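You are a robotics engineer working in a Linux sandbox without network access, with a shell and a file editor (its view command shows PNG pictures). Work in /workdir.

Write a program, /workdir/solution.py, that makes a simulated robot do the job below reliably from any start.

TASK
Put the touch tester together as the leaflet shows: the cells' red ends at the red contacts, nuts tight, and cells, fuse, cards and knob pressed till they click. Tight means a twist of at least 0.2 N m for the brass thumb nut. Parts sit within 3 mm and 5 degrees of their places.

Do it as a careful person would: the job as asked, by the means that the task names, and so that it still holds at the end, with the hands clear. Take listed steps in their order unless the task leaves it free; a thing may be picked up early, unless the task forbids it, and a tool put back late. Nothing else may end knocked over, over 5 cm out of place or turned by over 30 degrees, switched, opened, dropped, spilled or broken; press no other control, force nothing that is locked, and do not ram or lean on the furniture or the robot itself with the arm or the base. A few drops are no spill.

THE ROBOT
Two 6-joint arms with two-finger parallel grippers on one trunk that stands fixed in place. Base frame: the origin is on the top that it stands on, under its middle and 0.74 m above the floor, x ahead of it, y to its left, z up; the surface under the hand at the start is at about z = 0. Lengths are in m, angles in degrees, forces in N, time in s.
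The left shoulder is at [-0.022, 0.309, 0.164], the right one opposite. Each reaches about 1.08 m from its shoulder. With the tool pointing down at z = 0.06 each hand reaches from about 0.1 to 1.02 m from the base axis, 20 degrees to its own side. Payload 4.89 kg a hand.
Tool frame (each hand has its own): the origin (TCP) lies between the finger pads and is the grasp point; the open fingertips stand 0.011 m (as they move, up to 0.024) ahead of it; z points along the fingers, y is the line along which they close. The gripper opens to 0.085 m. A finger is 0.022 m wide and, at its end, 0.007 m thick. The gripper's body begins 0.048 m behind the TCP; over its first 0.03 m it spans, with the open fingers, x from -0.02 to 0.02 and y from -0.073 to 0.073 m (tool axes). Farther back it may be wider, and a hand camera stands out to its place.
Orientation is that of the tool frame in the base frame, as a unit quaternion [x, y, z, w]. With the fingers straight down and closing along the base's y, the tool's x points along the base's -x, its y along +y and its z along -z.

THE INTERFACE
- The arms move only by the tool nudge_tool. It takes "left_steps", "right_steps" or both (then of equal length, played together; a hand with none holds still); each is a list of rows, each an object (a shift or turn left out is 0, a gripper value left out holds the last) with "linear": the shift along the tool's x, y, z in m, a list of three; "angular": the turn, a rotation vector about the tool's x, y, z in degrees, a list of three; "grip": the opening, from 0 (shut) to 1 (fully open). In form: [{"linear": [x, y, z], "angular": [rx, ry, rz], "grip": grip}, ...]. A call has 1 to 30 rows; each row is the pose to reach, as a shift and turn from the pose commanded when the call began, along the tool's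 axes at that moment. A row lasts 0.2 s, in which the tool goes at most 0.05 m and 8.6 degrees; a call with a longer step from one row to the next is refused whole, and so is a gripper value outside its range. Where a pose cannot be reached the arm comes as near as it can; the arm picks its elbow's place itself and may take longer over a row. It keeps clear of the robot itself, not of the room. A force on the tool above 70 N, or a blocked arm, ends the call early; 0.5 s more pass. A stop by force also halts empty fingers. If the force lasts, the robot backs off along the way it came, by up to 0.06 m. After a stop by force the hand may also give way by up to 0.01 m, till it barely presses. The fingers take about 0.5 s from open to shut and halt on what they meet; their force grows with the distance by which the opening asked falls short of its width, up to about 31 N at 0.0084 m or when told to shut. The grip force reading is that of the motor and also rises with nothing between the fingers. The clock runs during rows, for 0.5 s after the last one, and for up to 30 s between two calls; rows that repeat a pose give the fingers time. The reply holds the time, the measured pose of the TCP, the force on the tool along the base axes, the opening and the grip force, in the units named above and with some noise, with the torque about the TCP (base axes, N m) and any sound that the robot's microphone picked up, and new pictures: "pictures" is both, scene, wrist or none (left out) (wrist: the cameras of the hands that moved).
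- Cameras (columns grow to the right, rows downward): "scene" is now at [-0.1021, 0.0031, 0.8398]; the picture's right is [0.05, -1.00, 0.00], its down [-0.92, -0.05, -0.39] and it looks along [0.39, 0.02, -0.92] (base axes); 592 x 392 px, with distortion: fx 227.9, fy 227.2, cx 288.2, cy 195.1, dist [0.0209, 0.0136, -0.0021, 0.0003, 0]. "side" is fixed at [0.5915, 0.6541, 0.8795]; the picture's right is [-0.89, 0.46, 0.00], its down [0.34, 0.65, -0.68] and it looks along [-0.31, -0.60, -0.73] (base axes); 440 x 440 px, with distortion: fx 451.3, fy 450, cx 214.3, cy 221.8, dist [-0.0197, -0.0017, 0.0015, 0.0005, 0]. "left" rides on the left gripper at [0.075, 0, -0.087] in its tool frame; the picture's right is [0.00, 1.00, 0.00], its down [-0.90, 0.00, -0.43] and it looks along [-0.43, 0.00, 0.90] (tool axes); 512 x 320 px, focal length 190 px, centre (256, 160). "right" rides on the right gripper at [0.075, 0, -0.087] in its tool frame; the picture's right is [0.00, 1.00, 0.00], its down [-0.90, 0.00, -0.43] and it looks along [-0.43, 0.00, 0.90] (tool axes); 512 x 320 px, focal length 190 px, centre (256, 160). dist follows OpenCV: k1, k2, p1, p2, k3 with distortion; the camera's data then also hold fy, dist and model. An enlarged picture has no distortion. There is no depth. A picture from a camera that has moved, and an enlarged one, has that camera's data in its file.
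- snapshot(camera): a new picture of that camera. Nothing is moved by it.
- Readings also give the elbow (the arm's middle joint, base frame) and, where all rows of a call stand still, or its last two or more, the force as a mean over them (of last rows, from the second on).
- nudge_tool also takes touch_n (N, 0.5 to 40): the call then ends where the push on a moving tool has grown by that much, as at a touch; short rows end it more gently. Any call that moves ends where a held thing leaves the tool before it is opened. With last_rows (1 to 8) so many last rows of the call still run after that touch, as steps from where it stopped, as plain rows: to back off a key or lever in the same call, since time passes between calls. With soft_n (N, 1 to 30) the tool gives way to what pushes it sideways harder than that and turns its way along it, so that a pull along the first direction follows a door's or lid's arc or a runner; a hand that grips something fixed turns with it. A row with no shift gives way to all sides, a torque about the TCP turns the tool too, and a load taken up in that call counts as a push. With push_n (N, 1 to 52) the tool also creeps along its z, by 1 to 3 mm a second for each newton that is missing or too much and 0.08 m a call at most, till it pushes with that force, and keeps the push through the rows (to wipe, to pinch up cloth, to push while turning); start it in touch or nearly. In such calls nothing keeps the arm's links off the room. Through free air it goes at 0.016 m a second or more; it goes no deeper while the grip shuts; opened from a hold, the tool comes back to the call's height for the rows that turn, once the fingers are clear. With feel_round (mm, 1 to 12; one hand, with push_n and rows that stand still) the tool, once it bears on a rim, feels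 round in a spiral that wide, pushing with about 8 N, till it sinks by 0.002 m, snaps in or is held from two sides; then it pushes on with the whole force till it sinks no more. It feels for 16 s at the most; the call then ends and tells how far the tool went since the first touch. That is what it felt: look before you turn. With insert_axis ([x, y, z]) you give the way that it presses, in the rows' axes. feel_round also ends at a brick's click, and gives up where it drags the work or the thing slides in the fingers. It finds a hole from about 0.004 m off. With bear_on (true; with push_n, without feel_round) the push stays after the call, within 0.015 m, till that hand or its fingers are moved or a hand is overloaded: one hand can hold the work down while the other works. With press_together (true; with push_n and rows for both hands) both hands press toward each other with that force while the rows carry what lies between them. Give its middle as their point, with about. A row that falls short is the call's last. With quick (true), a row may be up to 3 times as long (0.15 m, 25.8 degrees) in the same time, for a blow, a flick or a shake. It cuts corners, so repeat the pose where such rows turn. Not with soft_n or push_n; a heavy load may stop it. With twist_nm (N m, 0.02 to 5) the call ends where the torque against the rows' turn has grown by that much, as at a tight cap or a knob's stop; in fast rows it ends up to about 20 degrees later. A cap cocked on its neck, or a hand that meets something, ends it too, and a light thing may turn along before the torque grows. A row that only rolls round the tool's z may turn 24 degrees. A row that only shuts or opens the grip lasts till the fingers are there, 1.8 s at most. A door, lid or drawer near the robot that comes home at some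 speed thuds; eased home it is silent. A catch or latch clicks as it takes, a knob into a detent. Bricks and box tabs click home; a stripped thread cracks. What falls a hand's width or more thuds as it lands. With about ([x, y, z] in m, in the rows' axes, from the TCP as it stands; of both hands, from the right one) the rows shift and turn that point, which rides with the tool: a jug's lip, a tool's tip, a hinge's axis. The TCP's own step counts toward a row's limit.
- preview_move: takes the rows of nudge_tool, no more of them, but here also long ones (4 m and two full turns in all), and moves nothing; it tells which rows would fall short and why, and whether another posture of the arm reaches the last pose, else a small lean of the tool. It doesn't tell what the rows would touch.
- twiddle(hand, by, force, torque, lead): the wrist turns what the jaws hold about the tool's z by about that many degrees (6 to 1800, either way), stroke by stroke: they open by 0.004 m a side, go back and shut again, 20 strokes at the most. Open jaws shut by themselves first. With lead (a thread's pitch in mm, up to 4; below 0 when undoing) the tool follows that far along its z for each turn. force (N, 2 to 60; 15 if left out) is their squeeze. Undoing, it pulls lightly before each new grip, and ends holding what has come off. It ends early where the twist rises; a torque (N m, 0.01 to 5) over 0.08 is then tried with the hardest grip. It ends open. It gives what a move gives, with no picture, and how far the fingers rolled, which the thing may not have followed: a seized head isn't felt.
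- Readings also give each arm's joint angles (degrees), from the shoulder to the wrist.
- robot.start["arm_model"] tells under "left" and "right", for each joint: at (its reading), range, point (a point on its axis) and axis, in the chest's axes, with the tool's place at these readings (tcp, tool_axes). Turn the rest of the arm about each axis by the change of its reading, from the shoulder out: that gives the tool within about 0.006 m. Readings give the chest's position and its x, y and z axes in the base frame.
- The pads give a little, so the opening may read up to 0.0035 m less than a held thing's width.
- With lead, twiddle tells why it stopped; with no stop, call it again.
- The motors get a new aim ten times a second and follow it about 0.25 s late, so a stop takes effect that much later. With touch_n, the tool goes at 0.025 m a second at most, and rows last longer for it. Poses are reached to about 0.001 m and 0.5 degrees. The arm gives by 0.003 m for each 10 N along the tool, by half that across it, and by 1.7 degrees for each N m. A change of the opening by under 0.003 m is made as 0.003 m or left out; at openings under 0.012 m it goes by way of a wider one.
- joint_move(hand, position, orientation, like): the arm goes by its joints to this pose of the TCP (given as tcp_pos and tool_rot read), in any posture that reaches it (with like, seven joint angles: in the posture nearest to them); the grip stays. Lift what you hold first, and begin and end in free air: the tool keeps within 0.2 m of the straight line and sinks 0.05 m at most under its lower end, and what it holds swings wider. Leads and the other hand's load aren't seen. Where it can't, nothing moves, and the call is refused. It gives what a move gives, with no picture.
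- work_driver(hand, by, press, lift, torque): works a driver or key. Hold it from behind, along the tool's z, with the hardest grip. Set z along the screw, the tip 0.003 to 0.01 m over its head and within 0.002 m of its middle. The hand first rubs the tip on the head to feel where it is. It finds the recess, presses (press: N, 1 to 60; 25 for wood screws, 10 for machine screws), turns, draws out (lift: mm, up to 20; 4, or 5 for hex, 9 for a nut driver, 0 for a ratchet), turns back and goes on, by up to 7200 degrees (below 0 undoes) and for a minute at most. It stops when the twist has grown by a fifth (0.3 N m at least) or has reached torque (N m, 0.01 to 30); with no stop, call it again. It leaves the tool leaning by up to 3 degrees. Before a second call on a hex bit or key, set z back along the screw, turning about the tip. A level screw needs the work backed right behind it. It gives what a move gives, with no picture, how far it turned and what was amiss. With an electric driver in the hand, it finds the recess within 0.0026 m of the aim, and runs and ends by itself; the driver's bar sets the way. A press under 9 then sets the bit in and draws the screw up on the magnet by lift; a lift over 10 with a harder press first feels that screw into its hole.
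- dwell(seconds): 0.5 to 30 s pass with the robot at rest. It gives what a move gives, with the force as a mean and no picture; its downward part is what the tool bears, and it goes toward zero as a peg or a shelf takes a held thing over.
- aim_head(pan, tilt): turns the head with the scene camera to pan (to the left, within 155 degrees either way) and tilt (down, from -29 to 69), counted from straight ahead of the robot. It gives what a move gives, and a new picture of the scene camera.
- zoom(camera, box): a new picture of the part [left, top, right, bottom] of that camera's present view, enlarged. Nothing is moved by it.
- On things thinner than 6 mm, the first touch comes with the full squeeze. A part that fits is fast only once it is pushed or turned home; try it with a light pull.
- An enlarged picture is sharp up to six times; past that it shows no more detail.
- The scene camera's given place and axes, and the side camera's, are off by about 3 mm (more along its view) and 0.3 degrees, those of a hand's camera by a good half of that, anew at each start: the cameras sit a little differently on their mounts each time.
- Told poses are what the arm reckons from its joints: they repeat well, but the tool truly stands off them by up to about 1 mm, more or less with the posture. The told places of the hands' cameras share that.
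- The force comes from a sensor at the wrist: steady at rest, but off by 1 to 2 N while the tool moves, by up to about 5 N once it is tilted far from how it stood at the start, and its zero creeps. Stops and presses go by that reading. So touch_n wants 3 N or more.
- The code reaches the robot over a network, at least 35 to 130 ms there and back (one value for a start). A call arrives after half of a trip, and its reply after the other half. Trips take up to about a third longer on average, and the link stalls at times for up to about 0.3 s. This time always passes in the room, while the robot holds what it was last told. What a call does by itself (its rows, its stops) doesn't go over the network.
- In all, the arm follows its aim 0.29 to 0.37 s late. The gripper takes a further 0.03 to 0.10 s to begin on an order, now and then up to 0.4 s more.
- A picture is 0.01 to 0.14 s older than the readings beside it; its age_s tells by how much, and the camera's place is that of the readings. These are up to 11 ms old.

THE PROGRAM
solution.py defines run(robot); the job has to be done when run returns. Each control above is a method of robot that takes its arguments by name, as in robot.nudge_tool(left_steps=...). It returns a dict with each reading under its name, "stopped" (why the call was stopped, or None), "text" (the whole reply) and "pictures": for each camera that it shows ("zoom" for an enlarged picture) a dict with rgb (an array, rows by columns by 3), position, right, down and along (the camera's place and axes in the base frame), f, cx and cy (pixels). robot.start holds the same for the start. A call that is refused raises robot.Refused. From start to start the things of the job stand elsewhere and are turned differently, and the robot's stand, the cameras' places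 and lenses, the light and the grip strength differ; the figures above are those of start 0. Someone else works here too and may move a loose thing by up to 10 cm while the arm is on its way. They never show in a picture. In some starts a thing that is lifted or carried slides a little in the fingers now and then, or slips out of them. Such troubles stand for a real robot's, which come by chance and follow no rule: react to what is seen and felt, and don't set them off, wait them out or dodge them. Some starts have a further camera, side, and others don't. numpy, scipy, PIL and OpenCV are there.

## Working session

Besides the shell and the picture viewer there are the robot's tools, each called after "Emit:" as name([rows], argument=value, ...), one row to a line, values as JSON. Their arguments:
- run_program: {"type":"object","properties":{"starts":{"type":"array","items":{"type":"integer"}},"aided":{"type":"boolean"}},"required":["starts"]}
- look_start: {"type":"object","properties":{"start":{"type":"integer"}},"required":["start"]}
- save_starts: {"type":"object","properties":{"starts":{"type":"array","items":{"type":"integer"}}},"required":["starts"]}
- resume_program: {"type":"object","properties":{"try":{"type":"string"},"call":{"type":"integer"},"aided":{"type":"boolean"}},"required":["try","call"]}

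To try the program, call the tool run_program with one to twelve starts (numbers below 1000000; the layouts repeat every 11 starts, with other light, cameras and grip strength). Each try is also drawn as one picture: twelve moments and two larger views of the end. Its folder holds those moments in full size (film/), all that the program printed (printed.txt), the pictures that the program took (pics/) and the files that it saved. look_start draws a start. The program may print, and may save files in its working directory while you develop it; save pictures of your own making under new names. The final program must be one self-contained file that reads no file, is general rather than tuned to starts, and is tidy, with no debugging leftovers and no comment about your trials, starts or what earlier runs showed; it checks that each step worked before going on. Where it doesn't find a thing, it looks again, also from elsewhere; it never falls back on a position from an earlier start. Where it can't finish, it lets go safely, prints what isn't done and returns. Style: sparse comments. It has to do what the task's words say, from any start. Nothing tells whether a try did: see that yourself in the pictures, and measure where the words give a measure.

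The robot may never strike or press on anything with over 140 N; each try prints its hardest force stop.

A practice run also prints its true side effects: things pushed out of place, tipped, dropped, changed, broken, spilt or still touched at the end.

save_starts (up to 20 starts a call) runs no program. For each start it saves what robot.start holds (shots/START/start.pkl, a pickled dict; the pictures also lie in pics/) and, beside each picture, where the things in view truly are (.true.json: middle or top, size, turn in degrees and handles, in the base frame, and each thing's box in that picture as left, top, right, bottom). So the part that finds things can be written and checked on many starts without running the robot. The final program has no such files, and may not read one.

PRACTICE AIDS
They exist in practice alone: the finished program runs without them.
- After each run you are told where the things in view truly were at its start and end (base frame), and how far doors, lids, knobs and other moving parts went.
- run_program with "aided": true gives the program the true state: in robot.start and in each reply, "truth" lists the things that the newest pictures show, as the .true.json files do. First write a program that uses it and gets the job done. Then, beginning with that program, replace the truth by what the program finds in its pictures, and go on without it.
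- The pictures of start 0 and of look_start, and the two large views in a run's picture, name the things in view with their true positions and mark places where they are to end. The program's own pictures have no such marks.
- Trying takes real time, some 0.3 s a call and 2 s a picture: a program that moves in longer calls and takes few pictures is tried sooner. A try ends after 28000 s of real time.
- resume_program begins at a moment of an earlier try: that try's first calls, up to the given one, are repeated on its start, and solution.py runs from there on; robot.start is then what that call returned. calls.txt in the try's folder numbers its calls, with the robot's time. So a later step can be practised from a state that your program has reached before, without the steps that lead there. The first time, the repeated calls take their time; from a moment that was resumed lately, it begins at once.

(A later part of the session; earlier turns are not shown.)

```bash
cd /workdir && cat src/f_plan.py src/g_work.py
```

```text
# ---------------------------------------------------------------- grips and seats

RISE = 0.05
STAGING = 45
TILTS = (0, 10, -10, 20, -20, 30, -30, 38, -38, 45, 52, 60)
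PAD = np.array([p for p in grid([0, *np.arange(-11, 11.1, 0.5)], [0], np.arange(0, -37.5, -0.5))
                if math.hypot(max(abs(p[0]) - 6.5, 0), max(p[2] + 4.5, 0)) < 4.6])


class Grip:
    """The tool's pose in a part's frame. The pads close along `closing` round `centre`, reach `depth` past it
    along `inward`, and are tilted about the closing line; a positive tilt has the camera on the upper side."""

    def __init__(self, closing, inward, centre, depth, width, cost, tilt):
        level = frame(inward, np.cross(closing, inward))
        pad = PAD @ rot(EY * tilt).T
        pad[:, 2] += depth - pad[:, 2].max()
        section = pad[np.abs(pad[:, 2]) < 0.6, 0]
        pad[:, 0] -= (section.min() + section.max()) / 2
        R = level @ rot(EY * tilt)
        self.T = at(*(centre + level @ pad[0] - R[:, 2] * tip(width)), R)
        self.centre, self.width, self.cost = centre * MM, width, cost + 0.1 * abs(tilt)


def grips(*specs, tilts=TILTS):
    return [Grip(closing * k, inward, np.array(centre, float), depth, width, cost, tilt)
            for closing, inwards, centre, depth, width, cost in specs
            for inward in inwards for k in (1, -1) for tilt in tilts]


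def turns(axis, degrees):
    return np.array([pose(R=rot(axis * a)) for a in degrees])


class Fitting:
    """How a kind of part is held and put in; lengths are given in millimetres.

    turns: leave it as it is. lying: how it is laid down. giving, taking: grips for passing it from hand to hand.
    hover, entry, inside: heights above its seat at which it is clear of the tester, meets its mouth, and is surely in.
    asides: shifts of the hand that show the seat. top: where it is pressed. push: the force that leads it in."""

    def __init__(self, grips, turns, lying, hover, entry, inside, top=None, giving=(), taking=(),
                 asides=((-22, 0),), push=10.0):
        self.grips, self.turns, self.lying, self.giving, self.taking = grips, turns, lying, giving, taking
        self.hover, self.entry, self.inside, self.top = hover * MM, entry * MM, inside * MM, top and top * MM
        self.asides, self.push = asides, push


FITTINGS = {
    "board": Fitting(grips((EY, [-EZ], (6, 0, 8), 4.5, 38.1, 0), (EY, [-EZ], (-22, 0, 8), 4.5, 38.1, 25),
                           (EX, [-EZ], (6, 0, 8), 3.5, 9.1, 15)),
                     turns(EZ, [0]), at(), 52, 7, 2, asides=((0, 0),)),
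    "cell": Fitting(grips((EY, [-EZ], (0, 0, 0), 6, 18, 0), (EY, [-EZ], (0, 0, 0), 3.5, 18, 10),
                          (EY, [-EZ], (16, 0, 0), 5, 18, 20), (EY, [-EZ], (-16, 0, 0), 5, 18, 20),
                          (EX, [-EZ], (0, 0, 0), 5, 65, 30)),
                    turns(EX, (0, 15, -15, 30, -30)), at(z=9), 55, 15, 7.5, top=9),
    "fuse": Fitting(grips((EY, [EX, -EX], (0, 0, 13.7), 2, 19, 0), (EY, [-EZ, EZ], (0, 0, 13.7), 4, 19, 0),
                          (EX, [-EZ, EZ], (0, 0, 13.7), 2, 4.6, 0), (EX, [EY, -EY], (0, 0, 14.5), 3, 4.6, 5),
                          (EZ, [EX, -EX], (0, 0, 9.9), 2.2, 19.85, 15)),
                    turns(EZ, (0, 180)), at(z=2.3, R=SIDEWAYS), 57, 8, 6.5, top=19.85, push=14,
                    giving=grips((EY, [EX, -EX], (0, 0, 2), 2.1, 19, 0), tilts=[0]) + grips((EY, [EZ], (0, 0, 10), 3, 19, 0)),
                    taking=grips((EX, [-EZ], (0, 0, 17), 2.6, 4.6, 0), tilts=[0])),
    "cover": Fitting(grips((EY, [-EZ], (0, -30, 22.5), 17, 11.6, 0), (EX, [-EZ], (0, -30, 18), 12.5, 64, 40)),
                     turns(EZ, [0]), at(), 34, 16, 2, asides=((0, 100), (0, -100), (-110, 0))),
    "nut": Fitting(grips((EY, [-EZ], (0, 0, 9.5), 5.5, 25.4, 0)), turns(EZ, range(0, 360, 15)), at(), 30, 12.5, 8.5),
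    "card": Fitting(grips((EX, [-EZ], (0, 0, 34), 6, 8.1, 0), (EX, [EY, -EY, EZ], (0, 0, 35), 4, 8.1, 20),
                          (EY, [-EZ, EZ], (0, 0, 34), 6, 30, 20), (EY, [EX, -EX], (0, 0, 34), 3, 30, 20)),
                    turns(EZ, (0, 180)), at(z=4.05, R=SIDEWAYS), 55, 19, 6.5, top=42, push=14,
                    giving=grips((EY, [EX, -EX], (0, 0, 22), 3, 30, 0), tilts=[0]),
                    taking=grips((EX, [-EZ], (0, 0, 38), 3, 8.1, 0), tilts=[0])),
    "knob": Fitting(grips((EY, [-EZ], (0, 0, 9), 5, 21.7, 0)), turns(EZ, range(0, 360, 20)), at(), 35, 11, 9, top=16, push=14)}


def fitting(thing):
    return FITTINGS[thing.kind.name.split()[-1]]


def pad_points(width):
    """Points on the fingers' ends, in the tool frame."""
    rim = [(x, 0) for x in (0, 3.3, 6.5)] + [(8.2, 0.35), (9.7, 1.3), (10.65, 2.8)] + [(11, z) for z in range(5, 36, 5)]
    points = [(x, y, z) for x, z in rim for y in (0, 3.3, 6.6)]
    points += [(x, y, z) for x in (0, 3.5, 7) for y, z in ((11.55, 6.4), (13.55, 11.4), (13.55, 18), (13.55, 25))]
    points = np.array(points) * (1, 1, -1) + (0, width / 2, tip(width))
    return np.vstack([points * (i, j, 1) for i in (-1, 1) for j in (-1, 1)]) * MM


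class Reach:
    """A way down to a part's pose with a grip: the tool's pose there, the opening, and how awkward it is."""

    def __init__(self, cost, T, opening, part):
        self.cost, self.T, self.opening, self.part = cost, T, opening, part


def lean(T):
    return np.degrees(np.arccos(np.clip(-T[..., 2, 2], -1, 1)))


def reach(arm, thing, grip, places, rise, aboard=False):
    """The best way in which an arm can hold a thing by a grip at one of some poses, and go `rise` straight up."""
    places = np.array(places)
    tools = places @ grip.T
    columns = np.repeat(tools[:, None], 5, axis=1)
    columns[:, :, 2, 3] += (0, 0.005, 0.012, 0.025, rise)
    joints = arm.chain.solve(columns).reshape(-1, 5, 6)
    spare = np.minimum(joints - LOWEST, HIGHEST - joints).min((1, 2))
    costs = lean(tools) * (1 if aboard else 0.4) + 60 * np.abs(tools[:, 2, 1]) + 0.03 * np.abs(joints[:, 0, 5])
    costs += 1.2 * np.maximum(0, 10 - spare)
    good = (spare > 2) & (lean(tools) < 66) & (np.abs(tools[:, 2, 1]) < 0.55)
    best = None
    for k, play in itertools.product(np.argsort(np.where(good, costs, 1e9))[:good.sum()], (7, 4, 2.5)):
        cost, opening = costs[k] + 3 * (7 - play), min(grip.width + 2 * play, 85)
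        if best and cost > best.cost - 1:
            continue
        pads = np.vstack([apply(T, pad_points(opening)) for T in columns[k, :3]] + [apply(tools[k], pad_points(grip.width))])
        if pads[:, 2].min() < -0.5 * MM or (own := arm.own_gaps(joints[k], opening, None, arm.other.at_home).min()) < 0:
            continue
        links = arm.room_gaps(joints[k], opening, skip=(thing, Room.RESTS), pads=False).min()
        tight = min(arm.room.distance(pads, (thing, Room.RESTS, Room.TABLE)).min(), links - 1 * MM)
        if tight > 0.7 * MM and Thing(thing.kind, places[k]).distance(pads[:len(pads) // 4]).min() > 0.5 * MM:
            sunk = 0.0 if aboard else np.mean(arm.room.from_rests(pads) < 0)
            cost += 12 * np.maximum(0, 1 - np.array([tight / 0.004, own / 0.015, links / 0.012])).sum()
            cost += 25 * (sunk > 0) + 200 * sunk
            if not best or cost < best.cost:
                best = Reach(cost, tools[k], opening, places[k])
    return best


class Plan:
    """One arm takes a thing and puts it at its seat, lays it down elsewhere, or passes it on at `meeting`."""

    def __init__(self, arm, grip, take, put=None, staging=False, meeting=None, cost=0.0):
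        self.arm, self.grip, self.take, self.put, self.staging, self.meeting = arm, grip, take, put, staging, meeting
        self.cost = cost + grip.cost + take.cost + (put.cost if put else 0)


class Planner:
    """Ways to get a thing to a seat; `tried` counts how often each arm and grip has been used on it in vain."""

    def __init__(self, arms, thing, seat, tried):
        self.arms, self.room, self.thing, self.how = arms, arms[0].room, thing, fitting(thing)
        self.seat, self.tried, self.puts = seat, tried, {}

    def put(self, arm, grip):
        if (arm, grip) not in self.puts:
            places = shifted(self.seat, EZ * self.how.inside / 2) @ self.how.turns
            places = places[lean(places @ grip.T) < 32]
            self.puts[arm, grip] = len(places) and reach(arm, self.thing, grip, places, self.how.hover, True)
        return self.puts[arm, grip]

    def take(self, arm, grip, T):
        way = reach(arm, self.thing, grip, T @ self.how.turns, RISE)
        if way and T is self.thing.T:
            way.cost += 12 * self.tried[arm, grip]
        return way

    def direct(self, T):
        plans = []
        for grip, arm in itertools.product(sorted(self.how.grips, key=lambda g: g.cost), self.arms):
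            if grip.cost + lean(self.seat @ self.how.turns @ grip.T).min() < min([p.cost for p in plans], default=1e9) + 5:
                take = self.put(arm, grip) and self.take(arm, grip, T)
                if take:
                    plans.append(Plan(arm, grip, take, self.put(arm, grip)))
        return plans

    def passed(self, T):
        plans = []
        for arm, grip in itertools.product(self.arms, self.how.giving):
            take = self.take(arm, grip, T)
            for second in self.how.taking if take else ():
                put = self.put(arm.other, second)
                if put and apart(grip, second):
                    plans.append(Plan(arm, grip, take, put, meeting=second, cost=20))
        return plans

    def spots(self, lying):
        """Poses in which the thing could lie clear of everything, the handiest first."""
        thing = self.thing
        lying = shifted(lying, -apply(lying, thing.kind.shape.middle) * (1, 1, 0))
        corners = apply(lying, thing.kind.shape.points)
        footprint = grid(*[np.linspace(corners[:, k].min(), corners[:, k].max(), 7) for k in (0, 1)], [0.01])
        poses = np.array([flat(p, yaw) for p in grid(np.arange(0.03, 0.43, 0.03), np.arange(-0.45, 0.5, 0.03), [0])
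                          for yaw in range(0, 360, 30)])
        points = np.einsum("nij,kj->nki", poses[:, :3, :3], footprint) + poses[:, None, :3, 3]
        clear = self.room.read(self.room.vacant(thing), points).min(1)
        radii = np.array([np.linalg.norm((poses[:, :3, 3] - arm.chain.base)[:, :2], axis=1) for arm in self.arms])
        costs = np.maximum(0, 0.33 - radii.min(0)) + np.maximum(0, poses[:, 0, 3] - 0.35) - np.minimum(clear, 0.06)
        costs += 0.05 * np.linalg.norm(poses[:, :3, 3] - thing.middle, axis=1) + 0.02 * np.random.default_rng(0).random(len(costs))
        return poses[np.argsort(np.where(clear > 0.008, costs, 9))[:min(40, np.sum(clear > 0.008))]] @ lying

    def staged(self, T, limit):
        takes = [(take.cost + grip.cost, arm, grip, take) for arm in self.arms for grip in self.how.grips
                 if (take := self.take(arm, grip, T))]
        plans = []
        for spot in self.spots(self.how.lying) if takes else ():
            for cost, arm, grip, take in sorted(takes, key=lambda t: t[0])[:12]:
                put = cost + STAGING < limit and self.take(arm, grip, shifted(spot, EZ * 0.3 * MM))
                onward = put and min(self.direct(spot) + self.passed(spot), key=lambda p: p.cost, default=None)
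                if onward:
                    plans.append(Plan(arm, grip, take, put, staging=True, cost=STAGING + onward.cost))
                if put:
                    break
            if len(plans) > 3:
                break
        return plans

    def berths(self, arm, grip):
        """Ways to lay down a thing that is held by a grip."""
        for lying in [self.how.lying, *[pose(R=T[:3, :3]) for T in self.thing.kind.rests]]:
            lying = shifted(lying, -EZ * apply(lying, self.thing.kind.hull)[:, 2].min())
            yield from filter(None, (self.take(arm, grip, spot) for spot in self.spots(lying)))

    def plans(self):
        T = self.thing.T
        plans = self.direct(T)
        if min([p.cost for p in plans], default=1e9) > STAGING:
            plans += self.passed(T)
        limit = min([p.cost for p in plans], default=1e9)
        if limit > STAGING + 30:
            plans += self.staged(T, limit - 15)
        return sorted(plans, key=lambda p: p.cost)


def apart(first, second):
    """Whether two hands can hold a thing at once."""
    between_tools = inv(first.T) @ second.T
    (a, ra), (b, rb) = gripper_balls(first.width + 8), gripper_balls(second.width + 8)
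    gaps = np.linalg.norm(a[:, None] - apply(between_tools, b), axis=-1) - ra[:, None] - rb
    pads = finger_shape(first.width).distance(apply(between_tools, pad_points(second.width)))
    return pads.min() > 1.2 * MM and min(gaps[14:].min(), gaps[:, 14:].min()) > 3 * MM


def meetings(giver, held, grip):
    """Tool poses of both hands at which the giver's load can be taken over with a grip, the best first."""
    taker = giver.other
    toward = heading(giver.chain.base - taker.chain.base)
    axes = [frame(rot(EZ * (toward + swing)) @ rot(EY * -tilt) @ -EZ, EX) @ rot(EZ * roll)
            for tilt in (20, 45, 70, 95) for swing in (-30, 0, 30) for roll in range(0, 360, 30)]
    spots = grid((0.22, 0.29, 0.36), np.arange(-0.2, 0.21, 0.1), (0.14, 0.2, 0.27))
    takers = np.array([pose(p, R) for p in spots for R in axes])
    givers = takers @ inv(grip.T) @ inv(held)
    paths = [np.stack([T, T @ at(z=-55)], 1) for T in (givers, takers)]
    joints = [arm.chain.solve(path).reshape(-1, 2, 6) for arm, path in zip((giver, taker), paths)]
    spare = np.min([np.minimum(q - LOWEST, HIGHEST - q).min((1, 2)) for q in joints], axis=0)
    costs = np.maximum(lean(givers), lean(takers)) + 2 * np.maximum(0, 20 - spare) + 200 * takers[:, 2, 3]
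    costs += 20 * (giver.room.read(giver.room.bare, takers[:, :3, 3]) < 0.03)
    for k in np.argsort(np.where(spare > 4, costs, 1e9))[:min(300, np.sum(spare > 4))]:
        hands = list(zip((giver, taker), (q[k] for q in joints), (giver.width + 8, grip.width + 8)))
        bodies = [arm.body(q[:1], width) for arm, q, width in hands]
        if all(arm.own_gaps(q, width, None, body, True).min() > 0.004 and arm.room_gaps(q, width).min() > 0.02
               for (arm, q, width), body in zip(hands, bodies[::-1])):
            yield givers[k], takers[k]


# ---------------------------------------------------------------- handling the parts

SLIDES = ((0, 0, 0), (4, 0, 0), (-4, 0, 0), (0, 5, 0), (0, 0, 9), (0, 0, -9))


class Hands(Bench):
    """Takes, carries and lets go."""

    def sharpen(self, arm, thing):
        """A last look before a grip, from the posture that will take the thing."""
        view = arm.look(thing.bounds(0.008), 1.1)
        view.screens += [(t.kind.shape, t.T) for t in self.room.things
                         if t is not thing and np.linalg.norm(t.middle - thing.middle) < t.kind.reach + 0.06]
        if not shows([view], thing.kind, thing.T):
            raise Setback(f"the {thing.kind.name} is no longer where it was")
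        T, score = refine([view], thing.kind, thing.T, (2, 2, 0.3, 0.5, 0.5, 1.5), 1.2 * MM)
        if score > 0.25 and gap(T, thing.T)[0] < 3 * MM:
            thing.T = at_rest(thing.kind, T)

    def close_on(self, arm, thing, grip):
        arm.fingers(0)
        if not holds(arm, grip.width):
            arm.fingers(min(grip.width + 14, 85))
            raise Setback(f"the {thing.kind.name} did not come between the pads")
        self.room.things.remove(thing)
        arm.load, arm.grasp = (thing, squared(inv(arm.T) @ thing.T, grip)), grip

    def take(self, arm, thing, grip, way):
        turn = inv(thing.T) @ way.part
        self.use(arm).fingers(way.opening)
        if not arm.go(shifted(way.T, EZ * RISE), [way.T]):
            raise Setback(f"there is no way to the {thing.kind.name}")
        self.sharpen(arm, thing)
        thing.T = thing.T @ turn
        goal = thing.T @ grip.T
        try:
            arm.line(arm.sink(goal, (0.042, 0.034)), 0.004, hold=1, touch_n=6)
            if arm.T[2, 3] - goal[2, 3] > 2.5 * MM:
                raise Setback(f"the fingers met something beside the {thing.kind.name}")
            self.close_on(arm, thing, grip)
        finally:
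            self.lift(arm)
        still_held(arm)

    def lift(self, arm):
        """Goes straight up, or first a little aside where the load would catch on something."""
        start, options = arm.aim.copy(), [EZ * 0]
        if arm.load:
            options += [rot(EZ * a) @ EX * r for r in (0.008, 0.016, 0.028, 0.045) for a in range(0, 360, 30)]
        paths = [[shifted(start, EZ * z + k * aside) for z, k in ((0.012, 0), (0.018, 1), (RISE, 1), (0.09, 1))]
                 for aside in options]

        def room(path):
            poses = np.vstack([straight(a, b, 0.008) for a, b in zip(path, path[1:])])
            if arm.load is None or not within_limits(arm.chain.solve(poses)).all():
                return -1.0
            points = arm.balls(poses, arm.width, arm.load)[0][:, -len(arm.load[0].kind.hull):]
            return min(0.005, self.room.distance(points.reshape(-1, 3), (Room.RESTS, Room.TABLE)).min())

        path = paths[0] if room(paths[0]) > 0.002 else max(paths, key=room)
        arm.play([T for a, b in zip([start] + path, path[:3]) for T in straight(a, b, 0.008)[1:]])

    def gauge(self, arm):
        """Looks how the load really sits between the pads, where it may have slid."""
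        thing, held = still_held(arm)
        thing.T, kind = arm.T @ held, thing.kind
        view = arm.look(np.vstack([apply(thing.T, kind.hull) + (0, 0, z) for z in (0.004, -0.008)]), 1.2)
        pivot = pose(apply(held, arm.grasp.centre))
        slack = (4, 0.3, 4, 0.5, 6, 5 if len(kind.phases) > 1 else 0.5)
        fits = []
        for x, z, turn in SLIDES:
            start = view.tool @ pivot @ at(x, 0, z, rot(EY * turn)) @ inv(pivot) @ held
            T, score = refine([view], kind, start, slack, 1.5 * MM, view.tool[:3, :3], kind.shape)
            fits.append((score * agreement([view], kind, T[None])[0] ** 0.3 - 0.03 * bool(fits), T))
        score, T = max(fits, key=lambda f: f[0])
        arm.load = (thing, inv(view.tool) @ T)
        return score

    def pass_on(self, giver, grip):
        """The other hand takes the load over."""
        taker, (thing, held) = giver.other, giver.load
        opening = grip.width + 9
        taker.fingers(opening)
        for hold, meet in itertools.islice(meetings(giver, held, grip), 8):
            if self.use(giver).go(hold) and taker.go(meet @ at(z=-55), [meet]):
                break
        else:
            raise Setback("the hands cannot meet")
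        self.gauge(giver)
        thing.T, views = giver.T @ giver.load[1], []
        for side in (-28, 28):
            spot = meet @ at(0, side, -50)
            if taker.free(spot[None])[0]:
                taker.line(spot, hold=1)
                views.append(taker.look(thing.bounds(0.006), 1.1))
                views[-1].screens.append((finger_shape(giver.width), giver.T))
        T, score = refine(views, thing.kind, thing.T, (2, 2, 2, 1, 1, 1), 2 * MM, shape=thing.kind.shape)
        if score > 0.25 and gap(T, thing.T)[0] < 4 * MM:
            thing.T = T
        goal = pose((thing.T @ grip.T)[:3, 3], meet[:3, :3])
        taker.line(goal @ at(z=-22))
        taker.line(goal, 0.004, hold=1, touch_n=4)
        taker.fingers(0)
        if not holds(taker, grip.width):
            taker.fingers(opening)
            taker.line(meet @ at(z=-55))
            raise Setback(f"the {thing.kind.name} was missed in passing it on")
        taker.load, taker.grasp, giver.load = (thing, squared(inv(taker.T) @ thing.T, grip)), grip, None
        giver.fingers(giver.width + 9)
        giver.line(giver.aim @ at(z=-55))
        self.use(taker)

    def let_go(self, arm, opening):
        thing, held = arm.load
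        thing.T = arm.T @ held
        arm.fingers(opening)
        arm.load = None
        self.room.things.append(thing)

    def lay_down(self, arm, ways):
        """Puts the load on the mat by the first of some ways that is open."""
        thing = arm.load[0]
        self.use(arm)
        way = next((w for w in itertools.islice(ways, 6) if arm.go(shifted(w.T, EZ * RISE), [w.T])), None)
        if way is None:
            raise Setback(f"there is nowhere to lay the {thing.kind.name} down")
        self.gauge(arm)
        goal = shifted(way.T, -EZ * apply(way.T @ arm.load[1], thing.kind.hull)[:, 2].min())
        arm.line(shifted(goal, EZ * 0.022), 0.008)
        arm.line(shifted(goal, -EZ * min(0.003, max(0.0, apply(goal, pad_points(arm.width))[:, 2].min()))), 0.0015, touch_n=4)
        still_held(arm)
        self.let_go(arm, way.opening)
        self.lift(arm)


def holds(arm, width):
    return width - min(4.0, 0.6 * width) < arm.width < width + 2


def still_held(arm):
    if not holds(arm, arm.grasp.width):
        raise Setback(f"the {arm.load[0].kind.name} slipped out of the fingers")
    return arm.load


def squared(held, grip):
    """Where a thing's pose in the tool frame ends up once the pads have centred it."""
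    closing = held[:3, :3] @ grip.T[:3, 1]
    centre = apply(held, grip.centre)
    R = rot(np.degrees(np.cross(closing, EY))) @ held[:3, :3]
    return pose(centre * (1, 0, 1) - R @ grip.centre, R)
```

```bash
cd /workdir && cat src/h_job.py; cat exp/dev.py exp/trace.py exp/full.py exp/sub.py lg.py
```

```text
# ---------------------------------------------------------------- the assembly

STEPS = [("board", BOARD_SEAT), *[("cell", at(x, y, 21)) for x, y in CELL_BAYS], ("fuse", at(0, -52, 10)),
         ("cover", COVER_SEAT), *[("nut", at(x, y, DECK)) for x, y in STUDS],
         *[(colour + " card", at(x, 30, 20)) for colour, x in zip(CARD_COLOURS, SLOTS)], ("knob", at(*SHAFT, 41))]
ROUNDS = 9
TWIST = 0.3


class Job(Hands):
    def __init__(self, robot):
        super().__init__(robot)
        self.chassis = self.worker = None
        self.unsure, self.pending = False, list(STEPS)
        self.tried = collections.Counter()

    def members(self):
        return [self.chassis] + [thing for thing in self.room.things if thing.seat is not None]

    def face(self):
        """The part by which the tester is recognised."""
        return next((thing for thing in self.members() if thing.kind.name == "cover"), self.chassis)

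    def move_tester(self, T):
        change = T @ inv(self.face().T)
        for thing in self.members():
            thing.T = change @ thing.T

    def planner(self, thing, seat):
        return Planner(self.arms, thing, self.chassis.T @ seat, self.tried)

    def fetch(self, name, seat):
        """Returns the arm that holds the part ready, or None if it was laid down for a better grip."""
        thing, arm = self.find(name)
        plans = self.planner(thing, seat).plans()
        if plans and plans[0].arm is not arm:
            if not self.inspect(thing, plans[0].arm, shifted(plans[0].take.T, EZ * RISE)):
                raise Setback(f"the {name} is no longer where it was")
            plans = self.planner(thing, seat).plans()
        if not plans:
            thing.doubts += 1
            raise Setback(f"the {name} cannot be gripped where it lies")
        plan = plans[0]
        self.tried[plan.arm, plan.grip] += 1
        self.take(plan.arm, thing, plan.grip, plan.take)
        if plan.staging:
            self.lay_down(plan.arm, itertools.chain([plan.put], self.planner(thing, seat).berths(plan.arm, plan.grip)))
            return None
        if plan.meeting:
            self.pass_on(plan.arm, plan.meeting)
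            return plan.arm.other
        return plan.arm

    def behold(self, arm, target, radius):
        """A picture of a place on the tester, with everything that may hide it as a screen."""
        view = arm.look(target + ring(0, 0, radius, 0, 8), 1.0)
        view.screens += [(t.kind.shape, t.T) for t in self.room.things
                         if t not in (self.face(), self.chassis) and math.dist(t.middle, target) < 0.3]
        if arm.load:
            view.screens.append((arm.load[0].kind.shape, view.tool @ arm.load[1]))
        return view

    def register(self, views):
        """Sees exactly where the tester stands."""
        face = self.face()
        T, score = max((fit(views, face.kind.shape, face.T, (3, 3, 0.4, 0.1, 0.1, 1), width) for width in (4, 9)),
                       key=lambda f: f[1])
        if score < 0.35:
            self.unsure = True
            raise Setback("the tester is no longer where it was")
        self.move_tester(T)

    def find_tester(self):
        face, rest = self.face(), [t for t in self.room.things if t not in self.members()]
        for _ in range(3):
            arm = self.nearer(face.middle)[0]
            views = self.close_views(arm, face.middle, 0.27, arm.overview)
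            for mark, T in locate(views, face.kind, rest, lambda p: math.dist(p[:2], face.middle[:2]) < 0.25, 2)[:1]:
                if mark > 0.2:
                    self.move_tester(flat(T[:3, 3] * (1, 1, 0) + EZ * face.T[2, 3], heading(T[:3, 0])))
                    self.unsure = False
                    return
            self.move_tester(self.search(face.kind, None, rest))
        raise Impasse("the tester cannot be made out")

    def aim_at(self, arm, way, seat):
        """Brings the load over the tester and looks past it at its seat."""
        thing, views = arm.load[0], []
        how, level = fitting(thing), frame(-EZ, way.T[:3, 0])
        target = apply(self.chassis.T @ seat, thing.kind.shape.middle * (1, 1, 0))
        for aside in (*how.asides, None):
            spot = shifted(way.T, EZ * how.hover + level[:, :2] @ (aside or (0, 0)) * MM)
            if len(views) < (2 if aside else 1) and arm.go(spot):
                still_held(arm)
                views.append(self.behold(arm, target, thing.kind.reach + 0.035))
        if not views:
            raise Setback(f"there is no way to the seat of the {thing.kind.name}")
        self.register(views)
        if thing.kind.name == "knob":
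            T, score = fit(views, SHAFT_END, self.chassis.T @ seat, (1.5, 1.5, 0.2, 0, 0, 0), 5)
            return inv(self.chassis.T) @ T if score > 0.4 and gap(T, self.chassis.T @ seat)[0] < 2 * MM else seat
        return seat

    def insert(self, arm, place, feel):
        """Lowers the load into its seat; False if it came down on something else."""
        thing = arm.load[0]
        how = fitting(thing)
        if not arm.go(shifted(place @ inv(arm.load[1]), EZ * how.hover)):
            raise Setback(f"there is no way to the seat of the {thing.kind.name}")
        arm.line(shifted(arm.aim, EZ * min(0.0, how.entry + 0.02 - how.hover)), 0.008, hold=1)
        self.gauge(arm)
        goal, arm.sounds = place @ inv(arm.load[1]), ""
        aim = arm.sink(goal, how.entry + np.array([0.014, 0.009, 0.004]))
        arm.line(shifted(aim, -EZ * 0.004), 0.0015, hold=1, touch_n=how.push)
        if feel and arm.T[2, 3] - goal[2, 3] > how.inside and holds(arm, arm.grasp.width):
            arm.play([arm.aim] * 4, push_n=how.push + 2, feel_round=3, insert_axis=(-arm.aim[2, :3]).tolist())
        still_held(arm)
        if arm.T[2, 3] - goal[2, 3] > how.inside:
            arm.line(shifted(arm.aim, EZ * (goal[2, 3] + how.hover - arm.aim[2, 3])), 0.006)
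            return False
        return True

    def deliver(self, arm, seat):
        """Puts the load into its seat and lets go, or else lays it down again."""
        thing = arm.load[0]
        self.use(arm)
        for attempt in range(3):
            way = self.planner(thing, seat).put(arm, arm.grasp)
            if not way:
                break
            turn = pose(R=(inv(self.chassis.T @ seat) @ way.part)[:3, :3])
            exact = self.aim_at(arm, way, seat)
            if self.insert(arm, self.chassis.T @ exact @ turn, attempt > 0):
                self.let_go(arm, way.opening)
                thing.seat, thing.T, thing.clicked = seat, self.chassis.T @ exact, "snap" in arm.sounds
                arm.line(shifted(arm.aim, EZ * 0.035), 0.008)
                self.worker = arm
                return thing
        self.lay_down(arm, self.planner(thing, seat).berths(arm, arm.grasp))
        raise Setback(f"the {thing.kind.name} would not go into its seat")

    def observe(self, arm, thing):
        """How far a part stands from its seat, as a pose in the seat's frame; it is given up as loose if it is not there."""
        kind = thing.kind
        view = self.behold(arm, thing.middle, kind.reach + 0.035)
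        view.screens = [(shape, T) for shape, T in view.screens if T is not thing.T]
        if thing is not self.face():
            with_part = copy.copy(view)
            with_part.screens = view.screens + [(kind.shape, thing.T)]
            self.register([with_part])
            view.screens.append((self.face().kind.shape, self.face().T))
        seat = self.chassis.T @ thing.seat
        T, score = max((refine([view], kind, shifted(seat, EZ * z), (0.6, 0.6, 5, 2, 2, 5 if kind.name == "nut" else 2), 1.5 * MM)
                        for z in (0.0, fitting(thing).inside * 0.7)), key=lambda f: f[1])
        if score < 0.25 or not shows([view], kind, T):
            self.unseat(thing)
        return inv(seat) @ T

    def unseat(self, thing):
        self.room.things.remove(thing)
        self.last_seen[thing.kind.name] = thing.middle
        raise Setback(f"the {thing.kind.name} does not sit in its seat")

    def press(self, thing):
        """Presses a part home with shut fingers until it has clicked."""
        how, name = fitting(thing), thing.kind.name
        options = [(way.cost + grip.cost + 30 * (arm is not self.worker), arm, shifted(way.T, -EZ * 2 * MM))
                   for grip in grips((EY, [-EZ], (0, 0, how.top / MM + 2), 0, 0, 0), tilts=(0, 15, -15, 28))
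                   for arm in self.arms if (way := reach(arm, thing, grip, thing.T @ turns(EZ, range(0, 360, 15)), 0.04, True))]
        for _, arm, goal in sorted(options, key=lambda o: o[0])[:6]:
            self.use(arm).fingers(0)
            if arm.go(shifted(goal, EZ * 0.04), [goal]):
                break
        else:
            raise Setback(f"there is no way to press the {name}")
        self.worker, arm.sounds, goal = arm, "", inv(thing.T) @ goal
        self.register([self.behold(arm, thing.middle, thing.kind.reach + 0.035)])
        goal = thing.T @ goal
        aim = arm.sink(goal, (0.028, 0.02))

        def feel_top():
            arm.line(shifted(aim, -EZ * 0.005), 0.001, hold=1, touch_n=4)
            return arm.T[2, 3] - goal[2, 3]

        height = feel_top()
        standing = -3.5 * MM < height < how.inside + 3 * MM
        for firm in (False, True, True) if standing else ():
            arm.line(shifted(aim, -EZ * 0.016), 0.002, touch_n=40)
            if firm:
                arm.play([arm.aim] * 12, push_n=52)
            thing.clicked |= "snap" in arm.sounds
            arm.line(shifted(aim, EZ * (arm.T[2, 3] - goal[2, 3] + 0.006)), 0.005)
            height = feel_top()
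            if thing.clicked and height < 1.8 * MM:
                break
        arm.line(shifted(aim, EZ * 0.04), 0.008)
        self.height = height
        if not standing or height < -3.5 * MM:
            self.unseat(thing)
        if height > 2.2 * MM:
            raise Setback(f"the {name} has not clicked home")

    def sweeps(self, thing):
        """Arms, upright tool poses on a nut's axis and the degrees that they can roll from there, the best first."""
        centre = apply(self.chassis.T @ thing.seat, (0, 0, (4 + tip(25.4)) * MM))
        poses = pose(centre, DOWN) @ turns(EZ, range(0, 360, 15))
        options = []
        for arm in self.arms:
            q = arm.chain.solve(poses)
            if np.isfinite(q).all():
                gaps = np.minimum(arm.own_gaps(q, 40, None, arm.other.at_home) + 0.004,
                                  arm.room_gaps(q, 40, skip=self.members(), pads=False) - 0.008)
                gaps[~within_limits(q)] = -1
                for start, stroke in itertools.product(range(24), (10, 6, 3)):
                    window = np.arange(start - 3, start + stroke + 3) % 24
                    if gaps[window].min() > 0 and np.abs(np.diff(q[window, 5])).max() < 20:
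                        worth = stroke + 100 * min(gaps[window].min(), 0.03) + 3 * (arm is self.worker)
                        options.append((worth - 0.002 * abs(q[window, 5].mean()), arm, poses[start], 15 * stroke))
        return [option[1:] for option in sorted(options, key=lambda o: -o[0])]

    def tighten(self, thing):
        """Runs a nut down its stud and tightens it."""
        for arm, start, stroke in self.sweeps(thing)[:8]:
            self.use(arm).fingers(36)
            if arm.go(shifted(start, EZ * 0.035), [start]):
                break
        else:
            raise Setback("there is no room to turn the nut")
        self.worker, start, tight = arm, inv(self.chassis.T) @ start, 0
        for _ in range(12 + 2400 // stroke * (stroke < 150)):
            height = self.observe(arm, thing)[2, 3]
            if tight >= 2:
                break
            goal = shifted(self.chassis.T @ start, EZ * np.clip(height, 0, 0.007))
            arm.line(arm.sink(goal, (0.025, 0.018)), 0.004, hold=1, touch_n=6)
            text = arm.call("twiddle", hand=arm.name, by=900 if stroke == 150 else stroke, torque=TWIST, lead=1.0)["text"]
            tight += "rose to the torque" in text
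            arm.aim = arm.T.copy()
            arm.line(shifted(arm.aim, EZ * 0.03), 0.008)
            back = rotvec(self.chassis.T[:3, :3] @ start[:3, :3] @ arm.aim[:3, :3].T)[2]
            over = shifted(self.chassis.T @ start, EZ * 0.035)
            arm.play([over @ flat(EZ * 0, a) for a in np.linspace((back + 90) % 360 - 90, 0, 30)], 36)
        self.height = height
        if tight < 2 or height > 2 * MM:
            raise Setback("the nut has not come tight on the cover")

    def finish(self, thing):
        if fitting(thing).top:
            self.press(thing)
        elif thing.kind.name == "nut":
            self.tighten(thing)
        else:
            distance, degrees = gap(self.observe(self.worker, thing), np.eye(4))
            if distance > 2.8 * MM or degrees > 2.5:
                self.unseat(thing)

    def recover(self):
        """Notes what has left the fingers."""
        for arm in self.arms:
            arm.pause()
            if arm.load and not holds(arm, arm.grasp.width):
                thing, held = arm.load
                self.last_seen[thing.kind.name] = apply(arm.T @ held, thing.kind.shape.middle)
                arm.load = None

    def install(self, name, seat):
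        self.tried.clear()
        for _ in range(ROUNDS):
            try:
                if self.unsure:
                    self.find_tester()
                thing = next((t for t in self.room.things if t.seat is seat), None)
                if thing is None:
                    arm = next((a for a in self.arms if a.load), None) or self.fetch(name, seat)
                    thing = arm and self.deliver(arm, seat)
                if thing:
                    return self.finish(thing)
            except Setback as setback:
                print(f"Trying again: {setback}.")
                self.recover()
        raise Impasse(f"the {name} could not be fitted")

    def assemble(self):
        self.prepare()
        self.survey()
        self.chassis = self.find("chassis")[0]
        while self.pending:
            self.install(*self.pending[0])
            self.pending.pop(0)

    def withdraw(self):
        """Lets go of anything still held and takes both hands away."""
        self.recover()
        for arm in self.arms * 2:
            try:
                if arm.load:
                    self.lay_down(arm, self.planner(arm.load[0], np.eye(4)).berths(arm, arm.grasp))
                self.park(arm)
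            except Setback as setback:
                print(f"In leaving: {setback}.")
                self.recover()


def run(robot):
    job = Job(robot)
    try:
        job.assemble()
    except (Impasse, Setback, robot.Refused) as trouble:
        print(f"Stopped: {trouble}. Not fitted: {', '.join(name for name, _ in job.pending)}.")
    job.withdraw()


import pickle, os, time
class Spy:
    """dev wrapper: counts calls, optional echo"""
    def __init__(self, robot, first=0):
        self.r, self.n, self.echo, self.start, self.Refused, self.last = robot, first, False, robot.start, robot.Refused, robot.start
    def __getattr__(self, name):
        f = getattr(self.r, name)
        def g(**k):
            try: r = f(**k)
            except self.Refused as x:
                print('refused', name, x); raise
            self.n += 1
            if 'truth' in r: self.truth = r['truth']
            if name == 'preview_move':
                if 'every row is in reach' not in r['text']: print('preview:', r['text'][:160].replace('\n', ' '))
            elif name != 'zoom':
                self.last = r
                extra = [l for l in r['text'].split('\n') if not l.startswith(('t:', 'left_', 'right_', 'left joints', 'right joints', 'chest', 'head pan'))]
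                extra = [l for l in extra if 'as much as was asked' not in l]
                if extra and (self.echo or r['stopped']): print('  [%d]' % self.n, name, '|', ' / '.join(extra)[:500])
            return r
        return g
def save_state(b, name):
    st = dict(n=b.spy.n, covered=b.room.covered, room=(b.room.mat, b.room.wall, b.room.cartons, b.room.leaflet),
              things=[(t.kind.name, t.T, t.seat) for t in b.room.things],
              arms=[dict(correction=a.correction, mount=a.mount, mat=a.mat, aim=a.aim) for a in b.arms],
              extra={k: v for k, v in vars(b).items() if isinstance(v, (int, float))})
    pickle.dump(st, open(name + '.st', 'wb'))
    print('==', name, b.spy.n)
def load_state(cls, robot, path):
    st = pickle.load(open(path, 'rb')); spy = Spy(robot, st['n'])
    class R: pass
    base = pickle.load(open('/workdir/shots/0/start.pkl', 'rb'))
    spy.start = {**base, **{k: v for k, v in robot.start.items() if k not in ('pictures',)}}
    b = cls(spy); b.spy = spy
    b.room.mat, b.room.wall, b.room.cartons, b.room.leaflet = st['room']; b.room.covered = st.get('covered', b.room.covered); b.room.chart([])
    for n, T, seat in st['things']:
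        t = Thing(KINDS[n], T); t.seat = seat; b.room.things.append(t)
    for a, d in zip(b.arms, st['arms']):
        vars(a).update(d)
        if gap(a.aim, a.T)[0] > 0.0015: a.aim = a.T.copy()
    vars(b).update(st['extra'])
    return b
def ps(T): return '%s %s' % ((T[:3, 3] * 1000).round(1), rotvec(T[:3, :3]).round(1))
TN={'cover':'tester cover','chassis':'touch tester chassis','board':'main board','cell':'cell','nut':'brass thumb nut','knob':'round knob','fuse':'fuse'}
def tr(b, name):
    return [((np.array(t['centre']) * 1000).round(1).tolist(), round(t.get('yaw', 0), 1), t.get('tilt')) for t in getattr(b.spy, 'truth', []) if t['name'] == TN.get(name, name.replace(' card', ' model card'))]

def rel(arm, goal): return '%s F %s' % (((arm.T[:3, 3] - goal[:3, 3]) * 1000).round(1), np.round(arm.force, 1))
def wrap(cls, name, after):
    f = getattr(cls, name)
    def g(self, *a, **k):
        pre = self.face().T.copy() if name == 'register' else None
        r = f(self, *a, **k); s = after(self, r, *a, **({'pre': pre} if pre is not None else {}))
        if s: print(s)
        return r
    setattr(cls, name, g)
def err(b, t):
    c = [np.array(x[0]) for x in tr(b, t.kind.name)]
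    return min(((t.middle * 1000 - x).round(1) for x in c), key=np.linalg.norm) if c else '?'
def _sink(self, r, goal, h): self.goal = goal
wrap(Arm, 'sink', _sink)
wrap(Job, 'inspect', lambda b, r, t, arm, *a: f' [{b.spy.n}] inspect {t.kind.name} {arm.name} {r} {ps(t.T)} err {err(b, t)}')
wrap(Job, 'search', lambda b, r, kind, *a: f' [{b.spy.n}] search {kind.name} {ps(r)}')
def _gauge(b, r, arm):
    t = arm.load[0]; t.T = arm.T @ arm.load[1]; c = apply(arm.load[1], arm.grasp.centre) - apply(inv(arm.grasp.T), arm.grasp.centre)
    return f' [{b.spy.n}] gauge {r:.2f} slide {(c * 1000).round(1)} {rotvec((arm.load[1] @ arm.grasp.T)[:3, :3]).round(1)} err {err(b, t)}'
wrap(Job, 'gauge', _gauge)
wrap(Job, 'take', lambda b, r, arm, t, grip, way: f' [{b.spy.n}] took {arm.name} w{grip.width}/{arm.width:.1f} lean {lean(way.T):.0f} c{way.cost:.0f}')
wrap(Job, 'lay_down', lambda b, r, arm, w: f' [{b.spy.n}] laid down at {(arm.T[:2, 3] * 1000).round()}')
wrap(Job, 'pass_on', lambda b, r, arm, g: f' [{b.spy.n}] passed w{arm.other.width:.1f}')
wrap(Job, 'register', lambda b, r, v, pre: gap(pre, b.face().T)[0] > 0.0009 and f' [{b.spy.n}] unit moved {ps(inv(pre) @ b.face().T)}')
wrap(Job, 'insert', lambda b, r, arm, place, feel: f' [{b.spy.n}] insert {r} feel {feel} {rel(arm, arm.goal)} {arm.sounds}')
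wrap(Job, 'press', lambda b, r, t: f' [{b.spy.n}] pressed {b.worker.name} h {b.height * 1000:.1f} clicked {t.clicked}')
wrap(Job, 'observe', lambda b, r, arm, t: f' [{b.spy.n}] observe {ps(r)}')
def state(robot, path):
    b = load_state(Job, robot, path); b.chassis = [t for t in b.room.things if t.kind.name == 'chassis'][0]
    for t in b.room.things:
        if t.seat is not None: t.seat = min((s for n, s in STEPS if n == t.kind.name), key=lambda s: np.abs(s - t.seat).sum())
    return b
def steps(b, ks):
    for k in ks:
        print('##', k, STEPS[k][0]); b.install(*STEPS[k]); save_state(b, 's%d' % (k + 1))

_run = run; _init = Job.__init__; _install = Job.install
def __init__(self, robot): _init(self, robot); self.spy = robot; Job.me = self
Job.__init__ = __init__
def install(self, name, seat):
    k = len(STEPS) - len(self.pending); print('##', k, name); _install(self, name, seat); save_state(self, 's%d' % (k + 1))
Job.install = install
def run(robot):
    import io, contextlib, traceback
    spy = Spy(robot); spy.echo = True; t0 = time.time()
    class Log:
        f = open('log.txt', 'w'); short = []
        def write(s, x):
            s.f.write(x); s.f.flush()
            if x.startswith(('Trying', 'Stopped', 'In leaving')): s.short.append(x[:110])
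        def flush(s): pass
    with contextlib.redirect_stdout(Log()):
        try: _run(spy)
        except Exception: print('Stopped CRASH ' + traceback.format_exc()[-90:]); print(traceback.format_exc())
    print('left', len(Job.me.pending), 'setbacks', len(Log.short), 'real', round(time.time() - t0), Log.short[-1:])
def sub(f,a,b,n=1):
    f='/workdir/src/'+f; s=open(f).read(); assert s.count(a)>=1,(f,a); open(f,'w').write(s.replace(a,b,n))
def between(f,a,b,new):
    f='/workdir/src/'+f; s=open(f).read(); i=s.index(a); j=s.index(b,i) if b else len(s); open(f,'w').write(s[:i]+new+s[j:])
import sys,glob,re
# lg.py RUNPREFIX [context]  : setbacks per run
ctx=int(sys.argv[2]) if len(sys.argv)>2 else 1
for f in sorted(glob.glob(f'runs/{sys.argv[1]}*/log.txt')):
    L=[l.rstrip() for l in open(f)]; print('=====',f.split('/')[1]); step=''; last=None; shown=-1
    for i,l in enumerate(L):
        if l.startswith('##'): step=l[3:]
        bad=l.startswith(('Trying','Stopped','In leaving','refused')) or 'insert False' in l or 'clicked False' in l or re.search(r'inspect .* False',l) or 'search' in l or 'thud' in l or 'crack' in l or 'hardest' in l
        if bad:
            for j in range(max(shown+1,i-ctx),i+1):
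                t=re.sub(r'\s+',' ',L[j]).replace('hand would fall short: ','').replace('the arm would meet ','').replace('Trying again: ','!! ')
                t=re.sub(r'row [\d, ]+\(','(',t); t=re.sub(r'; no clear posture.*|; the commanded.*','',t)
                print(f'{step:>10s}|',t[:150])
            shown=i
```

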